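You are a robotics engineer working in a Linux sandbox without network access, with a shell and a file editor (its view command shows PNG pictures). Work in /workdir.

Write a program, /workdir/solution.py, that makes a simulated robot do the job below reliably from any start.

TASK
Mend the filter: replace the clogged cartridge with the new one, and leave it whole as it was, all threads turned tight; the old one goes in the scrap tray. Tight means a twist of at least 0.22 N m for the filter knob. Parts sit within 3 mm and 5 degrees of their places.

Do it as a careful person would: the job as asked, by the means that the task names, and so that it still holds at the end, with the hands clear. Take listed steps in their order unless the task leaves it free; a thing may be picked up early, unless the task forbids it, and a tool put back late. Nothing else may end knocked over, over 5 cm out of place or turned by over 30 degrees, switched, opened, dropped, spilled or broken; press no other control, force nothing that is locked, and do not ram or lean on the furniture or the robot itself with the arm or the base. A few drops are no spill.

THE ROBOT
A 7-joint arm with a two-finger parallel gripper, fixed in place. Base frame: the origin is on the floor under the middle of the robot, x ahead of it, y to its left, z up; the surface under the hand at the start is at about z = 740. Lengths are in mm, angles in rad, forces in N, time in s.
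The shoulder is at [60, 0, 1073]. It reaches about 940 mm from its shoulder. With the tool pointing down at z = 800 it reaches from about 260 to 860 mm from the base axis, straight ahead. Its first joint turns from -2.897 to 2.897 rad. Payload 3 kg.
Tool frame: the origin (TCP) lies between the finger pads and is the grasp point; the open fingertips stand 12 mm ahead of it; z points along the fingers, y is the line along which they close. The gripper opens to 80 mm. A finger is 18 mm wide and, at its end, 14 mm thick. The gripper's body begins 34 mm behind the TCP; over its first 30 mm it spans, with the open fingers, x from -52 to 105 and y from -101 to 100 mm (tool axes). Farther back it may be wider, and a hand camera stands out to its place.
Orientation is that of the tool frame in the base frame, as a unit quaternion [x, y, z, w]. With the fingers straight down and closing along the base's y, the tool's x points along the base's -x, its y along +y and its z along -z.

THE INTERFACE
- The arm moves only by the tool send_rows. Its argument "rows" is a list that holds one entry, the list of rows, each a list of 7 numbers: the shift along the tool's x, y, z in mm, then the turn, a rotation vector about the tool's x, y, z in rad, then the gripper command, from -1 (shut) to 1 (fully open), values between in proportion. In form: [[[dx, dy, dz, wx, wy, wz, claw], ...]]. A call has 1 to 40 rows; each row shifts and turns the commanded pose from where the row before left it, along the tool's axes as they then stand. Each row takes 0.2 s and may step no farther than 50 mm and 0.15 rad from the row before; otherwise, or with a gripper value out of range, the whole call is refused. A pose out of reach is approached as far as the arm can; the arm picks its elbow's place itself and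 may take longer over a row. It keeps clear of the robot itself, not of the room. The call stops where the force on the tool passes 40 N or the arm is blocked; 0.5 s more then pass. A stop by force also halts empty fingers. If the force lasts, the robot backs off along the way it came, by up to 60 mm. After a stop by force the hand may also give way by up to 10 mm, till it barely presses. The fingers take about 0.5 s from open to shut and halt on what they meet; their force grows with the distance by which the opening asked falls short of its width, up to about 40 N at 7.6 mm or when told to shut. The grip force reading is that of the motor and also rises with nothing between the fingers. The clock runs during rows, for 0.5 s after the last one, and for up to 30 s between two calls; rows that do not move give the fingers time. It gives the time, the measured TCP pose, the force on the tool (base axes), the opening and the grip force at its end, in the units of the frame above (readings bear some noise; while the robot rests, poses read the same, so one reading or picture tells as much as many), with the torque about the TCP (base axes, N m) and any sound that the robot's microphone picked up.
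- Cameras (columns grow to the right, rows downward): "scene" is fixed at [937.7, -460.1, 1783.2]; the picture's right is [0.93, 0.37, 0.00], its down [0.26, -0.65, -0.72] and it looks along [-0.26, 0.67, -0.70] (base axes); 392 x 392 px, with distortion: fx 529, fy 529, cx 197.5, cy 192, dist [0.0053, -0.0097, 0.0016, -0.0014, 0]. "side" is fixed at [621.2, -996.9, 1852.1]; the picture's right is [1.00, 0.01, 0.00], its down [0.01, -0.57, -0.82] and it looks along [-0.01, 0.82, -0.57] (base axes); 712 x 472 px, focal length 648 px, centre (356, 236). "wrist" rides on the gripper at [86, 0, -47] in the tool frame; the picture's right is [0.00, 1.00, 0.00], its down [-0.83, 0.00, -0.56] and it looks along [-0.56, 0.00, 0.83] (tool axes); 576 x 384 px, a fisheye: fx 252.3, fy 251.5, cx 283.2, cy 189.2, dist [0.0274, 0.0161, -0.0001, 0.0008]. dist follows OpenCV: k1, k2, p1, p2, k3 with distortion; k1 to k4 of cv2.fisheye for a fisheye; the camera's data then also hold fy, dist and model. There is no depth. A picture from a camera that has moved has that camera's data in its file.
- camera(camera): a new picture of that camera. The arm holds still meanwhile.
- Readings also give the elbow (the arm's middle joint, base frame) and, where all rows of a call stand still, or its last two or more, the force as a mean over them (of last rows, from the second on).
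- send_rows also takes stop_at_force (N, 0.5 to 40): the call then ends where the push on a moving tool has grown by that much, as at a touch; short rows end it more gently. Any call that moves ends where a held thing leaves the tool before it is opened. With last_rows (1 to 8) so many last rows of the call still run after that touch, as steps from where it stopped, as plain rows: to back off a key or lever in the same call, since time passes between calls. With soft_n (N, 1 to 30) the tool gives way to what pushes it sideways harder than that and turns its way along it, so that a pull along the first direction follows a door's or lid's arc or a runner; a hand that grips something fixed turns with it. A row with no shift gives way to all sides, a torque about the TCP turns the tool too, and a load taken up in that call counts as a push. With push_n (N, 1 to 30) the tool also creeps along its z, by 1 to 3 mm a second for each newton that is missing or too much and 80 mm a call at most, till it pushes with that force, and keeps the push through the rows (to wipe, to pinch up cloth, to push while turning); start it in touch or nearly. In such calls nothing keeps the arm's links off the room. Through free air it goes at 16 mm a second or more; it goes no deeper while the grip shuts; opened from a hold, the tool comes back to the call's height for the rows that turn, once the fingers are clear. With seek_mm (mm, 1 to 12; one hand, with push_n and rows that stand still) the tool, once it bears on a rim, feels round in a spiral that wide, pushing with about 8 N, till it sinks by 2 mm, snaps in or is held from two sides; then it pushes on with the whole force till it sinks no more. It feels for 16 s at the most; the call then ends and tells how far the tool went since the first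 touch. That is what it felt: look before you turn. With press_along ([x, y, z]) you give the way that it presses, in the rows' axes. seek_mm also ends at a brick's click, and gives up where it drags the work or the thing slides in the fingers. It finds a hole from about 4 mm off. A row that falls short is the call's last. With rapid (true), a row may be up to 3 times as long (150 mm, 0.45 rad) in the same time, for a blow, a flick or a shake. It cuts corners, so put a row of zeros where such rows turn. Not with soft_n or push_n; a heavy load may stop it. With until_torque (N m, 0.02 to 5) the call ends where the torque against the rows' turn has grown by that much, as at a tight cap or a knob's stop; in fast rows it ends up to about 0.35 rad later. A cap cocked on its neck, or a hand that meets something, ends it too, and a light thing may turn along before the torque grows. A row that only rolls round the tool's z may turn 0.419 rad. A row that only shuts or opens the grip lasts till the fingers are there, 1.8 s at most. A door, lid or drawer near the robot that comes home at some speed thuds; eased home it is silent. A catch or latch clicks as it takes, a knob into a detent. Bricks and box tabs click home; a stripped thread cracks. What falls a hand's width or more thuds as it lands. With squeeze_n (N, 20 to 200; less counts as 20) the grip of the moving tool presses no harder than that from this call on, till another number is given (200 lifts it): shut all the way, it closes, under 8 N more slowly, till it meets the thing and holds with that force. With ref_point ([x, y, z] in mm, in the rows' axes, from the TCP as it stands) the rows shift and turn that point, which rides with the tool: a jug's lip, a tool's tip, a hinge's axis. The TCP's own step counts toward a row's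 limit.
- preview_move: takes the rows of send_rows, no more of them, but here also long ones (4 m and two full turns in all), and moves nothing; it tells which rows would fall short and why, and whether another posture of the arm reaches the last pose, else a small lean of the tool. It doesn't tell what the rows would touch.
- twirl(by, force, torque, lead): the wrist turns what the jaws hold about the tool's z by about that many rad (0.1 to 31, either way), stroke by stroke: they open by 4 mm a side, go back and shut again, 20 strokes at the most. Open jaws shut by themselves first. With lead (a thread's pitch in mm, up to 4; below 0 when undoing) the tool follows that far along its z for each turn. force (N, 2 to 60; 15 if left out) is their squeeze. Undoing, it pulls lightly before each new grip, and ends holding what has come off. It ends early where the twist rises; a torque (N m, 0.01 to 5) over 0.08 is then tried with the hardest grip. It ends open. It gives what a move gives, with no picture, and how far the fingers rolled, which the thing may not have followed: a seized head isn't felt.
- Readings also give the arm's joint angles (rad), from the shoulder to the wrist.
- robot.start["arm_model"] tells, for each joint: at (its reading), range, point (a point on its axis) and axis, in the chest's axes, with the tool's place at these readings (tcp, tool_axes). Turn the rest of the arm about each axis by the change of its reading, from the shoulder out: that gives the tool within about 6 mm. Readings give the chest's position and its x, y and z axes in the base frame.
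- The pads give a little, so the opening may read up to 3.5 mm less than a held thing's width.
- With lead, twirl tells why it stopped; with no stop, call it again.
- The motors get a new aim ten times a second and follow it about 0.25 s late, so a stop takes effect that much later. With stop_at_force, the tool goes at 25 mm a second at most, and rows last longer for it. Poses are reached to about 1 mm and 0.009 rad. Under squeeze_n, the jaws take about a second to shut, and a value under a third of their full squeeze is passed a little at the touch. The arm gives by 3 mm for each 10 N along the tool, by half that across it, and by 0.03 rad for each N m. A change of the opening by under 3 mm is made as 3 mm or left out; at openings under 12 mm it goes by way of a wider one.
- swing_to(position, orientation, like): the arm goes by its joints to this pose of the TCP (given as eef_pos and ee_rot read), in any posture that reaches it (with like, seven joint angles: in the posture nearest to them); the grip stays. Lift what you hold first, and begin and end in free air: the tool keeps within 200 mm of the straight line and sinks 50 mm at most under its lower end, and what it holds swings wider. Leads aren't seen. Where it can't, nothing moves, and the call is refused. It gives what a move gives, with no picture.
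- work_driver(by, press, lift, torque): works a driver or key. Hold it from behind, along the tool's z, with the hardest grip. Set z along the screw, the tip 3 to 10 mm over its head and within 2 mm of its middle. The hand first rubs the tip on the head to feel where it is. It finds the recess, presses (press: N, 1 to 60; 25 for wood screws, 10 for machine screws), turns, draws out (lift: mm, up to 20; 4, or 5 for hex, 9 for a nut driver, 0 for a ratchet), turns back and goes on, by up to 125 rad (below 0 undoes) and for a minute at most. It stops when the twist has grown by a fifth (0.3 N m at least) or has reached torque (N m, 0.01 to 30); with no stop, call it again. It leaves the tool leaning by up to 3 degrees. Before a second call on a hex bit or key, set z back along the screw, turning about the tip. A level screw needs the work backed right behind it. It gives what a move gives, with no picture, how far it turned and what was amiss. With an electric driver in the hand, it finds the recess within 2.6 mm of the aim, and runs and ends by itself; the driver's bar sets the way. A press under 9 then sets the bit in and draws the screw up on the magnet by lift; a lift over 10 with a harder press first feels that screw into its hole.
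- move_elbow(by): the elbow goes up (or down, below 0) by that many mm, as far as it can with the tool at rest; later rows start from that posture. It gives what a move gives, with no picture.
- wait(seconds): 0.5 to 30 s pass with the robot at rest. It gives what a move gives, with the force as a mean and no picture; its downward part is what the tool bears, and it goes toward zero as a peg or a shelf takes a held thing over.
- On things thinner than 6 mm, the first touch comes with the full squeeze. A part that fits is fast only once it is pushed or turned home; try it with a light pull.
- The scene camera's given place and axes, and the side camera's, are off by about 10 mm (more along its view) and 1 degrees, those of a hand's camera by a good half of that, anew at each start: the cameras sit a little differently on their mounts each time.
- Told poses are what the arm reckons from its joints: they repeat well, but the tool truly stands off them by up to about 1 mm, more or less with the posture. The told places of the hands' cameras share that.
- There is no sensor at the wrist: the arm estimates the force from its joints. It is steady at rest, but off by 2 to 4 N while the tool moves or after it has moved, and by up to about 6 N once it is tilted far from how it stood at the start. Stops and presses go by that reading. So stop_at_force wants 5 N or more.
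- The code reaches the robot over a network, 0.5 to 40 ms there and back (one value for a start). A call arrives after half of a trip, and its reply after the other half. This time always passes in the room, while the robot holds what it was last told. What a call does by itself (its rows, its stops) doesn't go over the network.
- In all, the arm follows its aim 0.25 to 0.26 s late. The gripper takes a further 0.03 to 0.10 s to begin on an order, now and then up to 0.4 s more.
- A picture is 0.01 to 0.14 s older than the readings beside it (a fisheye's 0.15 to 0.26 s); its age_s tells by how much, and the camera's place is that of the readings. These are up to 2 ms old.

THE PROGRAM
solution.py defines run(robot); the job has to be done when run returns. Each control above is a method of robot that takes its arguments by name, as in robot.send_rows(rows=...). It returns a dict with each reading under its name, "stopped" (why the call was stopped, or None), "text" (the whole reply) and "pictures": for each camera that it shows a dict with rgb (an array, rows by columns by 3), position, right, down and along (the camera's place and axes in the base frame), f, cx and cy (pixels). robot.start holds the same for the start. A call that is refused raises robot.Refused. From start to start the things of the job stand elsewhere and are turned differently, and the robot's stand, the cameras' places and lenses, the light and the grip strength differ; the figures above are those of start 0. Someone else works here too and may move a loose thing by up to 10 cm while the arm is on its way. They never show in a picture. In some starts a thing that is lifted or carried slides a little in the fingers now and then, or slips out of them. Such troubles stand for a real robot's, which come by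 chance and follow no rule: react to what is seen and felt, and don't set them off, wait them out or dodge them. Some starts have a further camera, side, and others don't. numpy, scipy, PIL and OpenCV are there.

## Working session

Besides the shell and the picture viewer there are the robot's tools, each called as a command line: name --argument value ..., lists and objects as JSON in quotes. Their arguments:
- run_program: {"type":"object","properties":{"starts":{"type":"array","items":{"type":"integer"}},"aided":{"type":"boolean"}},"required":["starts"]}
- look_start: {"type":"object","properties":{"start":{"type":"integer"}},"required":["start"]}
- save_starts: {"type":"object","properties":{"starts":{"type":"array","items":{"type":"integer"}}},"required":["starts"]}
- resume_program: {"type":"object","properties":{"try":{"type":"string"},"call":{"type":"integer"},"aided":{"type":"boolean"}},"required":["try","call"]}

Start 0 reads:
t: 0.0
eef_pos: [241.4, 452.1, 1089.7]
ee_rot: [0.0, 1.0, -0.001, 0.0]
wrist_force: [0.4, 0.0, 0.1]
wrist_torque: [-0.02, 0.02, 0.0]
finger_gap: 80.1
finger_force: 0.0
joint angles: [1.182, -0.194, 0.007, 2.239, 0.0, 1.098, 1.189]
elbow: [67.0, 18.9, 1399.1]
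chest position: [-0.1, 0.0, 1073.0]
chest axes: [[1.0, 0.0, 0.0], [0.0, 1.0, 0.0], [0.0, 0.0, 1.0]]
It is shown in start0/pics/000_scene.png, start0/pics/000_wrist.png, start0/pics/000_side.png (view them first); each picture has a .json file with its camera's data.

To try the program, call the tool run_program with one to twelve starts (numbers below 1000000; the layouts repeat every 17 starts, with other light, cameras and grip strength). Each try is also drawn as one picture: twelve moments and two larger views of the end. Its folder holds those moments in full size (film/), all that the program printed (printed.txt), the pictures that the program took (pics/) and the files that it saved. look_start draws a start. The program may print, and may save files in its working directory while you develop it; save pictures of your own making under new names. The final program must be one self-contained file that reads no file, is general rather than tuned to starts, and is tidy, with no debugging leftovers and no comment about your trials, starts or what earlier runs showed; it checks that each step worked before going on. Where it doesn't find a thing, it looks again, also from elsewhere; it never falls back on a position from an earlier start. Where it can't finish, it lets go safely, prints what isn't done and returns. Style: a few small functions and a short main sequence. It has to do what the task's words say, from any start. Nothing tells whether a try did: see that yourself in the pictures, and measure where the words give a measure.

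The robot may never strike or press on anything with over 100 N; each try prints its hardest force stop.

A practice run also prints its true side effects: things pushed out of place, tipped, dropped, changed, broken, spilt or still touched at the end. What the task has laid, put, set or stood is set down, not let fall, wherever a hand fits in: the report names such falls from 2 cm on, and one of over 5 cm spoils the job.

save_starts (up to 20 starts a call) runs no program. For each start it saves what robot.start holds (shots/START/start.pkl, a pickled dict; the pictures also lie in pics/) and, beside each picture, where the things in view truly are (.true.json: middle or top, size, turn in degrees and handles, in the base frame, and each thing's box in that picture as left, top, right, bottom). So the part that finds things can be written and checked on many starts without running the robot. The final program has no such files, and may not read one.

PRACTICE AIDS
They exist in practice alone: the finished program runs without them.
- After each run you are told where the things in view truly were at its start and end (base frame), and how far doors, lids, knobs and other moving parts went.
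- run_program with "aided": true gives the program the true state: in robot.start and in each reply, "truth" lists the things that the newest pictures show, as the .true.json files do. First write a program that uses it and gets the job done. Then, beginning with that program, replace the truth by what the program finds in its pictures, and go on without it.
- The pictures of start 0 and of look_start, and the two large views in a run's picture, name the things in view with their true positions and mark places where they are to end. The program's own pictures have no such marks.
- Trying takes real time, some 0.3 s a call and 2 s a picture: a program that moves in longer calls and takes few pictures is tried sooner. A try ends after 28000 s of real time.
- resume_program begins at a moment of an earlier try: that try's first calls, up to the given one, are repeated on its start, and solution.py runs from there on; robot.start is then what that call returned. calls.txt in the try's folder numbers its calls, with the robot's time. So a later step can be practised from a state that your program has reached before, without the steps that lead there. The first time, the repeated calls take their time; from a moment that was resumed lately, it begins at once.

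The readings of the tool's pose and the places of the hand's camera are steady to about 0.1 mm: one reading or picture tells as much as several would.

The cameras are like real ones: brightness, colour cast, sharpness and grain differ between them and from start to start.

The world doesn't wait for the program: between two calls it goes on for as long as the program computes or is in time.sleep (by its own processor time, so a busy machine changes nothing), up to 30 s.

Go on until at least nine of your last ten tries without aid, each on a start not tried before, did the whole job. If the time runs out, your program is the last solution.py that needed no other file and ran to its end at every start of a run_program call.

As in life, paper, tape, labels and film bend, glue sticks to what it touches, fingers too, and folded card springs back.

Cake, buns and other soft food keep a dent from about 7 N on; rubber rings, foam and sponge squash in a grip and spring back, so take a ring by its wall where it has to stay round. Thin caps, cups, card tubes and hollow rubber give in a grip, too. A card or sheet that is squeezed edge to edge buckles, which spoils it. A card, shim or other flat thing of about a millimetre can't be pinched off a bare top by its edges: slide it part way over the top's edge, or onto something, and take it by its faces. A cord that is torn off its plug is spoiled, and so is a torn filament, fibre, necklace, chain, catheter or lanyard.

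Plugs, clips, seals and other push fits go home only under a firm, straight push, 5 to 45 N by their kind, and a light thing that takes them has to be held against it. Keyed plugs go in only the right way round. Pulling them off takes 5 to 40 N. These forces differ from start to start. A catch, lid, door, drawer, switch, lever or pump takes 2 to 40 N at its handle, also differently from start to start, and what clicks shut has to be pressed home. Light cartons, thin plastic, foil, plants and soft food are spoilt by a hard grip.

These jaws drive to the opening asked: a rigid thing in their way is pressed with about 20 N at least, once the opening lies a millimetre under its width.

```bash
cd /workdir; ls -laR . | head -50; cat start0/pics/*.json; nproc; free -g; python3 -V; python3 -c "import cv2, scipy, numpy; print(cv2.__version__, scipy.__version__, numpy.__version__)"
```

```text
.:
total 16
drwxr-xr-x  4 agent agent 4096 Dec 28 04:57 .
drwxr-xr-x 22 root  root  4096 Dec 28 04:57 ..
drwxr-xr-x  2 agent agent 4096 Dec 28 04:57 pics
drwxr-xr-x  3 agent agent 4096 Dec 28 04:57 start0

./pics:
total 8
drwxr-xr-x 2 agent agent 4096 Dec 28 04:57 .
drwxr-xr-x 4 agent agent 4096 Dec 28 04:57 ..

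./start0:
total 12
drwxr-xr-x 3 agent agent 4096 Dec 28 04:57 .
drwxr-xr-x 4 agent agent 4096 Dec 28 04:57 ..
drwxr-xr-x 2 agent agent 4096 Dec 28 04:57 pics

./start0/pics:
total 1060
drwxr-xr-x 2 agent agent   4096 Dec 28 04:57 .
drwxr-xr-x 3 agent agent   4096 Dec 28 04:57 ..
-rw-r--r-- 1 agent agent    275 Jan  1  1970 000_scene.json
-rw-r--r-- 1 agent agent 232441 Jan  1  1970 000_scene.png
-rw-r--r-- 1 agent agent    194 Jan  1  1970 000_side.json
-rw-r--r-- 1 agent agent 544669 Jan  1  1970 000_side.png
-rw-r--r-- 1 agent agent    270 Jan  1  1970 000_wrist.json
-rw-r--r-- 1 agent agent 284204 Jan  1  1970 000_wrist.png
{"position": [937.7, -460.1, 1783.2], "right": [0.9296, 0.3686, 0.0], "down": [0.2568, -0.6478, -0.7172], "along": [-0.2643, 0.6667, -0.6969], "f": 529.0, "cx": 197.5, "cy": 192.0, "fy": 529.0, "dist": [0.0053, -0.0097, 0.0016, -0.0014, 0], "model": "radial", "age_s": 0.042}{"position": [621.2, -996.9, 1852.1], "right": [0.9999, 0.0137, 0.0], "down": [0.0078, -0.5694, -0.822], "along": [-0.0113, 0.822, -0.5694], "f": 648.4, "cx": 356.0, "cy": 236.0, "age_s": 0.038}{"position": [155.5, 451.8, 1135.8], "right": [0.0009, 1.0, -0.0032], "down": [0.8263, 0.0011, 0.5632], "along": [0.5632, -0.0031, -0.8263], "f": 252.3, "cx": 283.2, "cy": 189.2, "fy": 251.5, "dist": [0.0274, 0.0161, -0.0001, 0.0008], "model": "fisheye", "age_s": 0.237}2
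               total        used        free      shared  buff/cache   available
Mem:               3           0           3           0           0           3
Swap:              0           0           0
Python 3.13.15
4.12.0 1.16.1 2.3.5
```

View /workdir/start0/pics/000_scene.png

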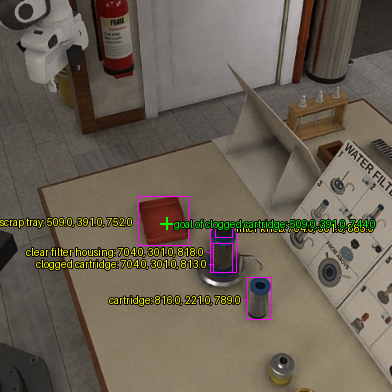

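View /workdir/start0/pics/000_wrist.png

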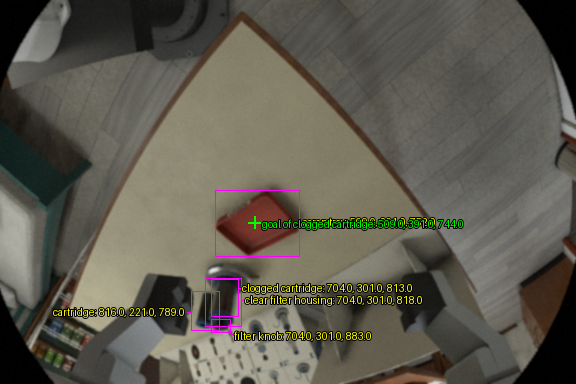

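View /workdir/start0/pics/000_side.png

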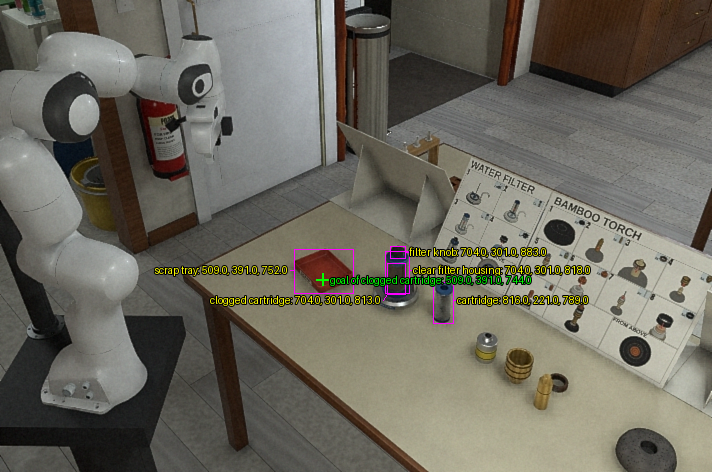

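save_starts --starts '[0,1,2,3,4,5,6,7,8,9,10,11,12,13,14,15,16]'

```text
shots/0: start.pkl, pics/000_scene.true.json, pics/000_wrist.true.json, pics/000_side.true.json
shots/1: start.pkl, pics/000_scene.true.json, pics/000_wrist.true.json, pics/000_side.true.json
shots/2: start.pkl, pics/000_scene.true.json, pics/000_wrist.true.json, pics/000_side.true.json
shots/3: start.pkl, pics/000_scene.true.json, pics/000_wrist.true.json, pics/000_side.true.json
shots/4: start.pkl, pics/000_scene.true.json, pics/000_wrist.true.json, pics/000_side.true.json
shots/5: start.pkl, pics/000_scene.true.json, pics/000_wrist.true.json, pics/000_side.true.json
shots/6: start.pkl, pics/000_scene.true.json, pics/000_wrist.true.json, pics/000_side.true.json
shots/7: start.pkl, pics/000_scene.true.json, pics/000_wrist.true.json, pics/000_side.true.json
shots/8: start.pkl, pics/000_scene.true.json, pics/000_wrist.true.json, pics/000_side.true.json
shots/9: start.pkl, pics/000_scene.true.json, pics/000_wrist.true.json, pics/000_side.true.json
shots/10: start.pkl, pics/000_scene.true.json, pics/000_wrist.true.json, pics/000_side.true.json
shots/11: start.pkl, pics/000_scene.true.json, pics/000_wrist.true.json, pics/000_side.true.json
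shots/12: start.pkl, pics/000_scene.true.json, pics/000_wrist.true.json, pics/000_side.true.json
shots/13: start.pkl, pics/000_scene.true.json, pics/000_wrist.true.json, pics/000_side.true.json
shots/14: start.pkl, pics/000_scene.true.json, pics/000_wrist.true.json, pics/000_side.true.json
shots/15: start.pkl, pics/000_scene.true.json, pics/000_wrist.true.json, pics/000_side.true.json
shots/16: start.pkl, pics/000_scene.true.json, pics/000_wrist.true.json, pics/000_side.true.json
```

```bash
cd /workdir; ls shots/0 shots/0/pics; cat shots/0/pics/000_scene.true.json; echo; python3 -c "
import pickle
d=pickle.load(open('shots/0/start.pkl','rb'))
for k,v in d.items():
    if k=='pictures':
        for c,p in v.items(): print(c,{a:(b if a!='rgb' else b.shape) for a,b in p.items()})
    else: print(k,repr(v))
"
```

```text
shots/0:
pics
start.pkl

shots/0/pics:
000_scene.json
000_scene.png
000_scene.true.json
000_side.json
000_side.png
000_side.true.json
000_wrist.json
000_wrist.png
000_wrist.true.json
{"time_s": 0.0, "things": [{"name": "cartridge", "centre": [816.0, 221.0, 789.0], "size": [44.0, 42.0, 98.0], "yaw": -83.0, "tilt": 0, "foot_top_z": [740.0, 838.0], "box": [247, 277, 271, 319]}, {"name": "clear filter housing", "centre": [704.0, 301.0, 818.0], "size": [58.0, 58.0, 108.0], "yaw": -45.0, "tilt": 0, "foot_top_z": [764.0, 872.0], "box": [210, 227, 236, 272]}, {"name": "filter knob", "centre": [704.0, 301.0, 883.0], "size": [38.0, 36.0, 22.0], "yaw": -45.0, "tilt": 0, "foot_top_z": [872.0, 894.0], "box": [215, 222, 232, 237]}, {"name": "clogged cartridge", "centre": [704.0, 301.0, 813.0], "size": [44.0, 42.0, 98.0], "yaw": -45.0, "tilt": 0, "foot_top_z": [764.0, 862.0], "box": [213, 243, 232, 272]}, {"name": "scrap tray", "top": [509.0, 391.0, 744.0], "size": [134.0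, 104.0], "yaw": -55.0}, {"name": "scrap tray", "centre": [509.0, 391.0, 752.0], "size": [140.0, 110.0, 25.0], "yaw": -55.0, "tilt": 0, "foot_top_z": [740.0, 765.0], "box": [138, 196, 188, 245]}]}
stopped None
text 't: 0.0\neef_pos: [241.4, 452.1, 1089.7]\nee_rot: [0.0, 1.0, -0.001, 0.0]\nwrist_force: [0.4, 0.0, 0.1]\nwrist_torque: [-0.02, 0.02, 0.0]\nfinger_gap: 80.1\nfinger_force: 0.0\njoint angles: [1.182, -0.194, 0.007, 2.239, 0.0, 1.098, 1.189]\nelbow: [67.0, 18.9, 1399.1]\nchest position: [-0.1, 0.0, 1073.0]\nchest axes: [[1.0, 0.0, 0.0], [0.0, 1.0, 0.0], [0.0, 0.0, 1.0]]'
t 0.0
eef_pos [241.4, 452.1, 1089.7]
ee_rot [0.0, 1.0, -0.001, 0.0]
wrist_force [0.4, 0.0, 0.1]
wrist_torque [-0.02, 0.02, 0.0]
finger_gap 80.1
finger_force 0.0
joint angles [1.182, -0.194, 0.007, 2.239, 0.0, 1.098, 1.189]
elbow [67.0, 18.9, 1399.1]
chest position [-0.1, 0.0, 1073.0]
chest axes [[1.0, 0.0, 0.0], [0.0, 1.0, 0.0], [0.0, 0.0, 1.0]]
scene {'position': array([ 937.7, -460.1, 1783.2]), 'right': array([0.9296, 0.3686, 0.    ]), 'down': array([ 0.2568, -0.6478, -0.7172]), 'along': array([-0.2643,  0.6667, -0.6969]), 'f': 529.0, 'cx': 197.5, 'cy': 192.0, 'fy': 529.0, 'dist': array([ 0.0053, -0.0097,  0.0016, -0.0014,  0.    ]), 'model': 'radial', 'age_s': 0.042, 'rgb': (392, 392, 3)}
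wrist {'position': array([ 155.5,  451.8, 1135.8]), 'right': array([ 9.0e-04,  1.0e+00, -3.2e-03]), 'down': array([0.8263, 0.0011, 0.5632]), 'along': array([ 0.5632, -0.0031, -0.8263]), 'f': 252.3, 'cx': 283.2, 'cy': 189.2, 'fy': 251.5, 'dist': array([ 0.0274,  0.0161, -0.0001,  0.0008]), 'model': 'fisheye', 'age_s': 0.237, 'rgb': (384, 576, 3)}
side {'position': array([ 621.2, -996.9, 1852.1]), 'right': array([0.9999, 0.0137, 0.    ]), 'down': array([ 0.0078, -0.5694, -0.822 ]), 'along': array([-0.0113,  0.822 , -0.5694]), 'f': 648.4, 'cx': 356.0, 'cy': 236.0, 'age_s': 0.038, 'rgb': (472, 712, 3)}
arm_model {'at': [1.18194, -0.19321, 0.00733, 2.23908, 0.00017, 1.09711, 1.18892], 'range': [[-2.86234, 2.86234], [-1.72788, 1.72788], [-2.86234, 2.86234], [0.10472, 3.03687], [-2.86234, 2.86234], [-0.57596, 3.12414], [-3.64774, 2.07694]], 'point': [[60.0, 0.0, 0.0], [60.0, 0.0, 0.0], [37.0, -56.1, 310.1], [67.1, 19.0, 326.0], [208.5, 370.9, 223.7], [208.5, 370.9, 223.7], [241.4, 452.4, 116.6]], 'axis': [[0.0, 0.0, 1.0], [-0.9254, 0.3791, 0.0], [-0.0728, -0.1776, 0.9814], [-0.928, 0.3725, -0.0014], [0.3318, 0.825, -0.4574], [-0.928, 0.3726, -0.0012], [0.0006, -0.0018, -1.0]], 'slides': [False, False, False, False, False, False, False], 'tcp': [241.4, 452.2, 16.6], 'tool_axes': [[-1.0, -0.0001, -0.0006], [-0.0001, 1.0, -0.0018], [0.0006, -0.0018, -1.0]]}
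```

```bash
cd /workdir; mkdir -p dev; cat > dev/ls.py <<'E'
import pickle,json,glob,numpy as np,cv2
for s in range(17):
    d=pickle.load(open(f'shots/{s}/start.pkl','rb'))
    print(s,d['eef_pos'],d['ee_rot'],d['chest position'],d['joint angles'],{c:(p['rgb'].shape[:2],p['position'].round().tolist(),p['f'],p.get('model')) for c,p in d['pictures'].items()})
    seen={}
    for f in glob.glob(f'shots/{s}/pics/*.true.json'):
        for t in json.load(open(f))['things']:
            if 'centre' in t: seen[t['name']]=t
    for n,t in sorted(seen.items()): print('    ',n,t['centre'],t['size'],t['yaw'],t['foot_top_z'], 'r=%.0f'%np.hypot(*t['centre'][:2]))
E
python3 dev/ls.py
```

```text
0 [241.4, 452.1, 1089.7] [0.0, 1.0, -0.001, 0.0] [-0.1, 0.0, 1073.0] [1.182, -0.194, 0.007, 2.239, 0.0, 1.098, 1.189] {'scene': ((392, 392), [938.0, -460.0, 1783.0], 529.0, 'radial'), 'wrist': ((384, 576), [156.0, 452.0, 1136.0], 252.3, 'fisheye'), 'side': ((472, 712), [621.0, -997.0, 1852.0], 648.4, None)}
     cartridge [816.0, 221.0, 789.0] [44.0, 42.0, 98.0] -83.0 [740.0, 838.0] r=845
     clear filter housing [704.0, 301.0, 818.0] [58.0, 58.0, 108.0] -45.0 [764.0, 872.0] r=766
     clogged cartridge [704.0, 301.0, 813.0] [44.0, 42.0, 98.0] -45.0 [764.0, 862.0] r=766
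     filter knob [704.0, 301.0, 883.0] [38.0, 36.0, 22.0] -45.0 [872.0, 894.0] r=766
     scrap tray [509.0, 391.0, 752.0] [140.0, 110.0, 25.0] -55.0 [740.0, 765.0] r=642
1 [34.4, 496.8, 1135.6] [-0.001, 1.0, 0.0, 0.0] [-0.1, -0.1, 1073.0] [0.85, -0.258, 0.707, 2.115, 0.178, 1.229, 1.48] {'scene': ((392, 392), [523.0, -392.0, 1671.0], 524.3, 'radial'), 'wrist': ((384, 576), [-51.0, 497.0, 1182.0], 252.3, 'fisheye'), 'side': ((472, 712), [-309.0, 853.0, 1460.0], 585.4, None)}
     cartridge [588.0, 543.0, 789.0] [44.0, 42.0, 98.0] 37.0 [740.0, 838.0] r=800
     clear filter housing [385.0, 548.0, 818.0] [58.0, 58.0, 108.0] -45.0 [764.0, 872.0] r=670
     clogged cartridge [385.0, 548.0, 813.0] [44.0, 42.0, 98.0] -45.0 [764.0, 862.0] r=670
     filter knob [385.0, 548.0, 883.0] [38.0, 36.0, 22.0] -45.0 [872.0, 894.0] r=670
     scrap tray [144.0, 606.0, 752.0] [140.0, 110.0, 25.0] -21.0 [740.0, 765.0] r=623
2 [457.5, -86.5, 1062.4] [0.0, 1.0, 0.0, 0.0] [-0.1, 0.0, 1073.1] [-0.197, -0.419, -0.016, 2.527, -0.007, 1.033, -0.208] {'scene': ((392, 392), [-156.0, -1138.0, 2160.0], 529.0, 'radial'), 'wrist': ((384, 576), [371.0, -86.0, 1109.0], 252.3, 'fisheye'), 'side': ((472, 712), [360.0, -852.0, 1611.0], 648.4, None)}
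     cartridge [648.0, -582.0, 789.0] [44.0, 42.0, 98.0] 177.0 [740.0, 838.0] r=871
     clear filter housing [610.0, -435.0, 818.0] [58.0, 58.0, 108.0] -90.0 [764.0, 872.0] r=749
     clogged cartridge [610.0, -435.0, 813.0] [44.0, 42.0, 98.0] -90.0 [764.0, 862.0] r=749
     filter knob [610.0, -435.0, 883.0] [38.0, 36.0, 22.0] -90.0 [872.0, 894.0] r=749
     scrap tray [508.0, -151.0, 752.0] [140.0, 110.0, 25.0] -74.0 [740.0, 765.0] r=530
3 [376.7, 305.7, 1057.1] [0.0, 1.0, 0.0, 0.0] [0.0, -0.2, 1073.0] [0.749, -0.305, 0.019, 2.44, 0.007, 1.009, 0.763] {'scene': ((392, 392), [932.0, -675.0, 1735.0], 529.0, 'radial'), 'wrist': ((384, 576), [290.0, 306.0, 1103.0], 252.3, 'fisheye'), 'side': ((472, 712), [1121.0, -1332.0, 2320.0], 648.4, None)}
     cartridge [902.0, 17.0, 789.0] [44.0, 42.0, 98.0] -39.0 [740.0, 838.0] r=902
     clear filter housing [774.0, 159.0, 818.0] [58.0, 58.0, 108.0] -45.0 [764.0, 872.0] r=790
     clogged cartridge [774.0, 159.0, 813.0] [44.0, 42.0, 98.0] -45.0 [764.0, 862.0] r=790
     filter knob [774.0, 159.0, 883.0] [38.0, 36.0, 22.0] -45.0 [872.0, 894.0] r=790
     scrap tray [586.0, 429.0, 752.0] [140.0, 110.0, 25.0] -77.0 [740.0, 765.0] r=726
4 [472.0, -121.9, 1049.0] [0.001, 1.0, 0.0, 0.0] [0.1, 0.0, 1072.9] [-0.028, -0.34, -0.25, 2.484, -0.099, 0.991, -0.208] {'scene': ((392, 392), [-194.0, 443.0, 1419.0], 415.9, 'radial'), 'wrist': ((384, 576), [386.0, -122.0, 1095.0], 252.3, 'fisheye'), 'side': ((472, 712), [1089.0, -629.0, 1603.0], 648.4, None)}
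     cartridge [861.0, 263.0, 789.0] [44.0, 42.0, 98.0] -105.0 [740.0, 838.0] r=900
     clear filter housing [704.0, 301.0, 818.0] [58.0, 58.0, 108.0] -45.0 [764.0, 872.0] r=766
     clogged cartridge [704.0, 301.0, 813.0] [44.0, 42.0, 98.0] -45.0 [764.0, 862.0] r=766
     filter knob [704.0, 301.0, 883.0] [38.0, 36.0, 22.0] -45.0 [872.0, 894.0] r=766
5 [453.3, 66.3, 1096.8] [0.001, 1.0, 0.0, 0.0] [-0.1, 0.1, 1072.9] [0.157, -0.476, 0.009, 2.485, 0.005, 1.134, 0.164] {'scene': ((392, 392), [1172.0, -623.0, 1528.0], 529.0, 'radial'), 'wrist': ((384, 576), [367.0, 66.0, 1143.0], 252.3, 'fisheye'), 'side': ((472, 712), [-66.0, 425.0, 1358.0], 568.5, None)}
     cartridge [817.0, 85.0, 789.0] [44.0, 42.0, 98.0] -148.0 [740.0, 838.0] r=821
     clear filter housing [739.0, 265.0, 818.0] [58.0, 58.0, 108.0] -45.0 [764.0, 872.0] r=785
     clogged cartridge [739.0, 265.0, 813.0] [44.0, 42.0, 98.0] -45.0 [764.0, 862.0] r=785
     filter knob [739.0, 265.0, 883.0] [38.0, 36.0, 22.0] -45.0 [872.0, 894.0] r=785
6 [284.9, 474.4, 1115.5] [0.0, 1.0, -0.001, 0.0] [0.1, 0.0, 1073.0] [1.108, -0.098, 0.019, 2.066, 0.002, 1.173, 1.126] {'scene': ((392, 392), [1036.0, -281.0, 1517.0], 354.6, 'radial'), 'wrist': ((384, 576), [200.0, 474.0, 1162.0], 252.3, 'fisheye'), 'side': ((472, 712), [912.0, -822.0, 2161.0], 648.4, None)}
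     cartridge [741.0, 55.0, 789.0] [44.0, 42.0, 98.0] 23.0 [740.0, 838.0] r=743
     clear filter housing [774.0, 230.0, 818.0] [58.0, 58.0, 108.0] -45.0 [764.0, 872.0] r=807
     clogged cartridge [774.0, 230.0, 813.0] [44.0, 42.0, 98.0] -45.0 [764.0, 862.0] r=807
     filter knob [774.0, 230.0, 883.0] [38.0, 36.0, 22.0] -45.0 [872.0, 894.0] r=807
7 [484.8, 71.8, 1099.4] [0.0, 1.0, 0.0, 0.0] [0.1, -0.2, 1073.1] [0.162, -0.375, 0.003, 2.391, 0.002, 1.127, 0.166] {'scene': ((392, 392), [856.0, -419.0, 1844.0], 529.0, 'radial'), 'wrist': ((384, 576), [399.0, 72.0, 1146.0], 252.3, 'fisheye'), 'side': ((472, 712), [98.0, 551.0, 1581.0], 617.9, None)}
     cartridge [782.0, 172.0, 789.0] [44.0, 42.0, 98.0] -85.0 [740.0, 838.0] r=801
     clear filter housing [704.0, 300.0, 818.0] [58.0, 58.0, 108.0] -45.0 [764.0, 872.0] r=765
     clogged cartridge [704.0, 300.0, 813.0] [44.0, 42.0, 98.0] -45.0 [764.0, 862.0] r=765
     filter knob [704.0, 300.0, 883.0] [38.0, 36.0, 22.0] -45.0 [872.0, 894.0] r=765
8 [412.8, 332.1, 1073.2] [0.0, 1.0, 0.001, 0.0] [0.1, -0.0, 1072.9] [0.726, -0.188, 0.028, 2.278, 0.007, 1.051, 0.75] {'scene': ((392, 392), [1003.0, -420.0, 1370.0], 409.1, 'radial'), 'wrist': ((384, 576), [327.0, 332.0, 1120.0], 252.3, 'fisheye'), 'side': ((472, 712), [1235.0, -934.0, 1876.0], 648.4, None)}
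     cartridge [914.0, 79.0, 789.0] [44.0, 42.0, 98.0] -120.0 [740.0, 838.0] r=917
     clear filter housing [810.0, 194.0, 818.0] [58.0, 58.0, 108.0] -45.0 [764.0, 872.0] r=833
     clogged cartridge [810.0, 194.0, 813.0] [44.0, 42.0, 98.0] -45.0 [764.0, 862.0] r=833
     filter knob [810.0, 194.0, 883.0] [38.0, 36.0, 22.0] -45.0 [872.0, 894.0] r=833
     scrap tray [653.0, 317.0, 752.0] [140.0, 110.0, 25.0] -34.0 [740.0, 765.0] r=726
9 [325.3, 455.3, 1087.7] [0.0, 1.0, 0.0, 0.0] [0.0, -0.0, 1072.9] [1.044, -0.073, 0.0, 2.112, 0.0, 1.103, 1.042] {'scene': ((392, 392), [541.0, -400.0, 1430.0], 404.8, 'radial'), 'wrist': ((384, 576), [239.0, 456.0, 1134.0], 252.3, 'fisheye'), 'side': ((472, 712), [1024.0, -808.0, 1982.0], 648.4, None)}
     cartridge [490.0, 289.0, 789.0] [44.0, 42.0, 98.0] -33.0 [740.0, 838.0] r=569
     clear filter housing [633.0, 301.0, 818.0] [58.0, 58.0, 108.0] -45.0 [764.0, 872.0] r=701
     clogged cartridge [633.0, 301.0, 813.0] [44.0, 42.0, 98.0] -45.0 [764.0, 862.0] r=701
     filter knob [633.0, 301.0, 883.0] [38.0, 36.0, 22.0] -45.0 [872.0, 894.0] r=701
     scrap tray [422.0, 449.0, 752.0] [140.0, 110.0, 25.0] -65.0 [740.0, 765.0] r=616
10 [353.6, 432.7, 1134.0] [0.0, 1.0, 0.001, 0.001] [0.0, -0.1, 1072.9] [0.965, -0.115, 0.009, 2.04, 0.002, 1.215, 0.974] {'scene': ((392, 392), [851.0, -207.0, 1605.0], 412.3, 'radial'), 'wrist': ((384, 576), [267.0, 433.0, 1180.0], 252.3, 'fisheye'), 'side': ((472, 712), [692.0, -928.0, 1997.0], 648.4, None)}
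     cartridge [866.0, 98.0, 789.0] [44.0, 42.0, 98.0] -3.0 [740.0, 838.0] r=872
     clear filter housing [704.0, 230.0, 818.0] [58.0, 58.0, 108.0] -45.0 [764.0, 872.0] r=741
     clogged cartridge [704.0, 230.0, 813.0] [44.0, 42.0, 98.0] -45.0 [764.0, 862.0] r=741
     filter knob [704.0, 230.0, 883.0] [38.0, 36.0, 22.0] -45.0 [872.0, 894.0] r=741
11 [459.6, -65.4, 1147.7] [0.001, 1.0, 0.0, 0.0] [0.0, 0.0, 1073.0] [-0.134, -0.485, -0.023, 2.36, -0.01, 1.267, -0.15] {'scene': ((392, 392), [-397.0, 605.0, 1652.0], 529.0, 'radial'), 'wrist': ((384, 576), [374.0, -65.0, 1194.0], 252.3, 'fisheye'), 'side': ((472, 712), [807.0, -338.0, 1447.0], 648.4, None)}
     cartridge [663.0, 149.0, 789.0] [44.0, 42.0, 98.0] 57.0 [740.0, 838.0] r=680
     clear filter housing [633.0, 300.0, 818.0] [58.0, 58.0, 108.0] -45.0 [764.0, 872.0] r=700
     clogged cartridge [633.0, 300.0, 813.0] [44.0, 42.0, 98.0] -45.0 [764.0, 862.0] r=700
     filter knob [633.0, 300.0, 883.0] [38.0, 36.0, 22.0] -45.0 [872.0, 894.0] r=700
12 [231.1, 500.1, 1050.0] [0.0, 1.0, 0.0, 0.0] [0.1, 0.0, 1072.9] [1.241, -0.035, 0.0, 2.168, 0.0, 1.009, 1.241] {'scene': ((392, 392), [796.0, -459.0, 1667.0], 529.0, 'radial'), 'wrist': ((384, 576), [145.0, 501.0, 1096.0], 252.3, 'fisheye'), 'side': ((472, 712), [446.0, -1243.0, 2218.0], 648.4, None)}
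     cartridge [654.0, 269.0, 789.0] [44.0, 42.0, 98.0] -110.0 [740.0, 838.0] r=707
     clear filter housing [527.0, 407.0, 818.0] [58.0, 58.0, 108.0] -45.0 [764.0, 872.0] r=666
     clogged cartridge [527.0, 407.0, 813.0] [44.0, 42.0, 98.0] -45.0 [764.0, 862.0] r=666
     filter base [534.0, 401.0, 813.0] [159.0, 124.0, 146.0] -45.0 [740.0, 886.0] r=668
     filter knob [527.0, 407.0, 883.0] [38.0, 36.0, 22.0] -45.0 [872.0, 894.0] r=666
     scrap tray [299.0, 520.0, 752.0] [140.0, 110.0, 25.0] -31.0 [740.0, 765.0] r=600
13 [284.4, 444.5, 1071.6] [0.0, 1.0, 0.0, 0.0] [0.2, 0.0, 1072.9] [1.084, -0.145, 0.019, 2.236, 0.003, 1.051, 1.101] {'scene': ((392, 392), [923.0, -271.0, 1563.0], 365.9, 'radial'), 'wrist': ((384, 576), [199.0, 444.0, 1118.0], 252.3, 'fisheye'), 'side': ((472, 712), [788.0, -900.0, 2078.0], 648.4, None)}
     cartridge [745.0, 26.0, 789.0] [44.0, 42.0, 98.0] 167.0 [740.0, 838.0] r=745
     clear filter housing [739.0, 265.0, 818.0] [58.0, 58.0, 108.0] -45.0 [764.0, 872.0] r=785
     clogged cartridge [739.0, 265.0, 813.0] [44.0, 42.0, 98.0] -45.0 [764.0, 862.0] r=785
     filter knob [739.0, 265.0, 883.0] [38.0, 36.0, 22.0] -45.0 [872.0, 894.0] r=785
     scrap tray [500.0, 340.0, 752.0] [140.0, 110.0, 25.0] -38.0 [740.0, 765.0] r=605
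14 [-32.2, 396.7, 1118.2] [0.0, 1.0, -0.001, 0.0] [0.1, -0.1, 1072.9] [1.225, -0.532, 0.499, 2.41, 0.262, 1.222, 1.573] {'scene': ((392, 392), [823.0, 305.0, 1544.0], 385.1, 'radial'), 'wrist': ((384, 576), [-118.0, 397.0, 1165.0], 252.3, 'fisheye'), 'side': ((472, 712), [1174.0, -407.0, 1852.0], 648.4, None)}
     cartridge [550.0, 683.0, 789.0] [44.0, 42.0, 98.0] -31.0 [740.0, 838.0] r=877
     clear filter housing [385.0, 610.0, 818.0] [58.0, 58.0, 108.0] 0.0 [764.0, 872.0] r=721
     clogged cartridge [385.0, 610.0, 813.0] [44.0, 42.0, 98.0] 0.0 [764.0, 862.0] r=721
     filter knob [385.0, 610.0, 883.0] [38.0, 36.0, 22.0] 0.0 [872.0, 894.0] r=721
     scrap tray [99.0, 563.0, 752.0] [140.0, 110.0, 25.0] -23.0 [740.0, 765.0] r=572
15 [301.7, 379.0, 1132.6] [0.0, 1.0, 0.0, 0.0] [-0.3, 0.1, 1072.9] [0.974, -0.337, 0.026, 2.269, 0.009, 1.21, 0.995] {'scene': ((392, 392), [1110.0, -1012.0, 1795.0], 529.0, 'radial'), 'wrist': ((384, 576), [216.0, 379.0, 1179.0], 252.3, 'fisheye'), 'side': ((472, 712), [891.0, -417.0, 1394.0], 634.7, None)}
     cartridge [870.0, 131.0, 789.0] [44.0, 42.0, 98.0] 92.0 [740.0, 838.0] r=880
     clear filter housing [774.0, 230.0, 818.0] [58.0, 58.0, 108.0] -45.0 [764.0, 872.0] r=807
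     clogged cartridge [774.0, 230.0, 813.0] [44.0, 42.0, 98.0] -45.0 [764.0, 862.0] r=807
     filter knob [774.0, 230.0, 883.0] [38.0, 36.0, 22.0] -45.0 [872.0, 894.0] r=807
16 [425.9, 231.6, 1069.4] [-0.001, 1.0, -0.001, -0.001] [0.0, 0.0, 1073.0] [0.56, -0.34, 0.003, 2.438, 0.002, 1.047, 0.562] {'scene': ((392, 392), [804.0, -216.0, 1597.0], 422.5, 'radial'), 'wrist': ((384, 576), [340.0, 232.0, 1116.0], 252.3, 'fisheye'), 'side': ((472, 712), [983.0, -732.0, 2114.0], 648.4, None)}
     cartridge [807.0, 124.0, 789.0] [44.0, 42.0, 98.0] 22.0 [740.0, 838.0] r=816
     clear filter housing [739.0, 265.0, 818.0] [58.0, 58.0, 108.0] -45.0 [764.0, 872.0] r=785
     clogged cartridge [739.0, 265.0, 813.0] [44.0, 42.0, 98.0] -45.0 [764.0, 862.0] r=785
     filter base [747.0, 260.0, 813.0] [159.0, 124.0, 146.0] -45.0 [740.0, 886.0] r=791
     filter knob [739.0, 265.0, 883.0] [38.0, 36.0, 22.0] -45.0 [872.0, 894.0] r=785
     scrap tray [496.0, 425.0, 752.0] [140.0, 110.0, 25.0] -19.0 [740.0, 765.0] r=653
```

```bash
cd /workdir; cat > dev/mont.py <<'E'
import pickle,json,glob,numpy as np,cv2
def tile(ims,cols,w,h):
    rows=(len(ims)+cols-1)//cols
    out=np.zeros((rows*h,cols*w,3),np.uint8)
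    for i,im in enumerate(ims):
        s=min(w/im.shape[1],h/im.shape[0])
        r=cv2.resize(im,None,fx=s,fy=s,interpolation=cv2.INTER_CUBIC if s>1 else cv2.INTER_AREA)[:h,:w]
        out[(i//cols)*h:(i//cols)*h+r.shape[0],(i%cols)*w:(i%cols)*w+r.shape[1]]=r
    return out
if __name__=='__main__':
  for cam,cols,w,h in (('scene',5,392,392),('side',3,600,400),('wrist',3,576,384)):
    ims=[]
    for s in range(17):
        d=pickle.load(open(f'shots/{s}/start.pkl','rb'))
        im=d['pictures'][cam]['rgb'][:,:,::-1].copy()
        cv2.putText(im,str(s),(5,25),0,0.8,(0,255,255),2)
        ims.append(im)
    if cam=='scene':
        cv2.imwrite(f'dev/m_{cam}.png',tile(ims,cols,w,h))
    else:
        cv2.imwrite(f'dev/m_{cam}a.png',tile(ims[:9],cols,w,h))
        cv2.imwrite(f'dev/m_{cam}b.png',tile(ims[9:],cols,w,h))
E
python3 dev/mont.py
```

```text
(no output)
```

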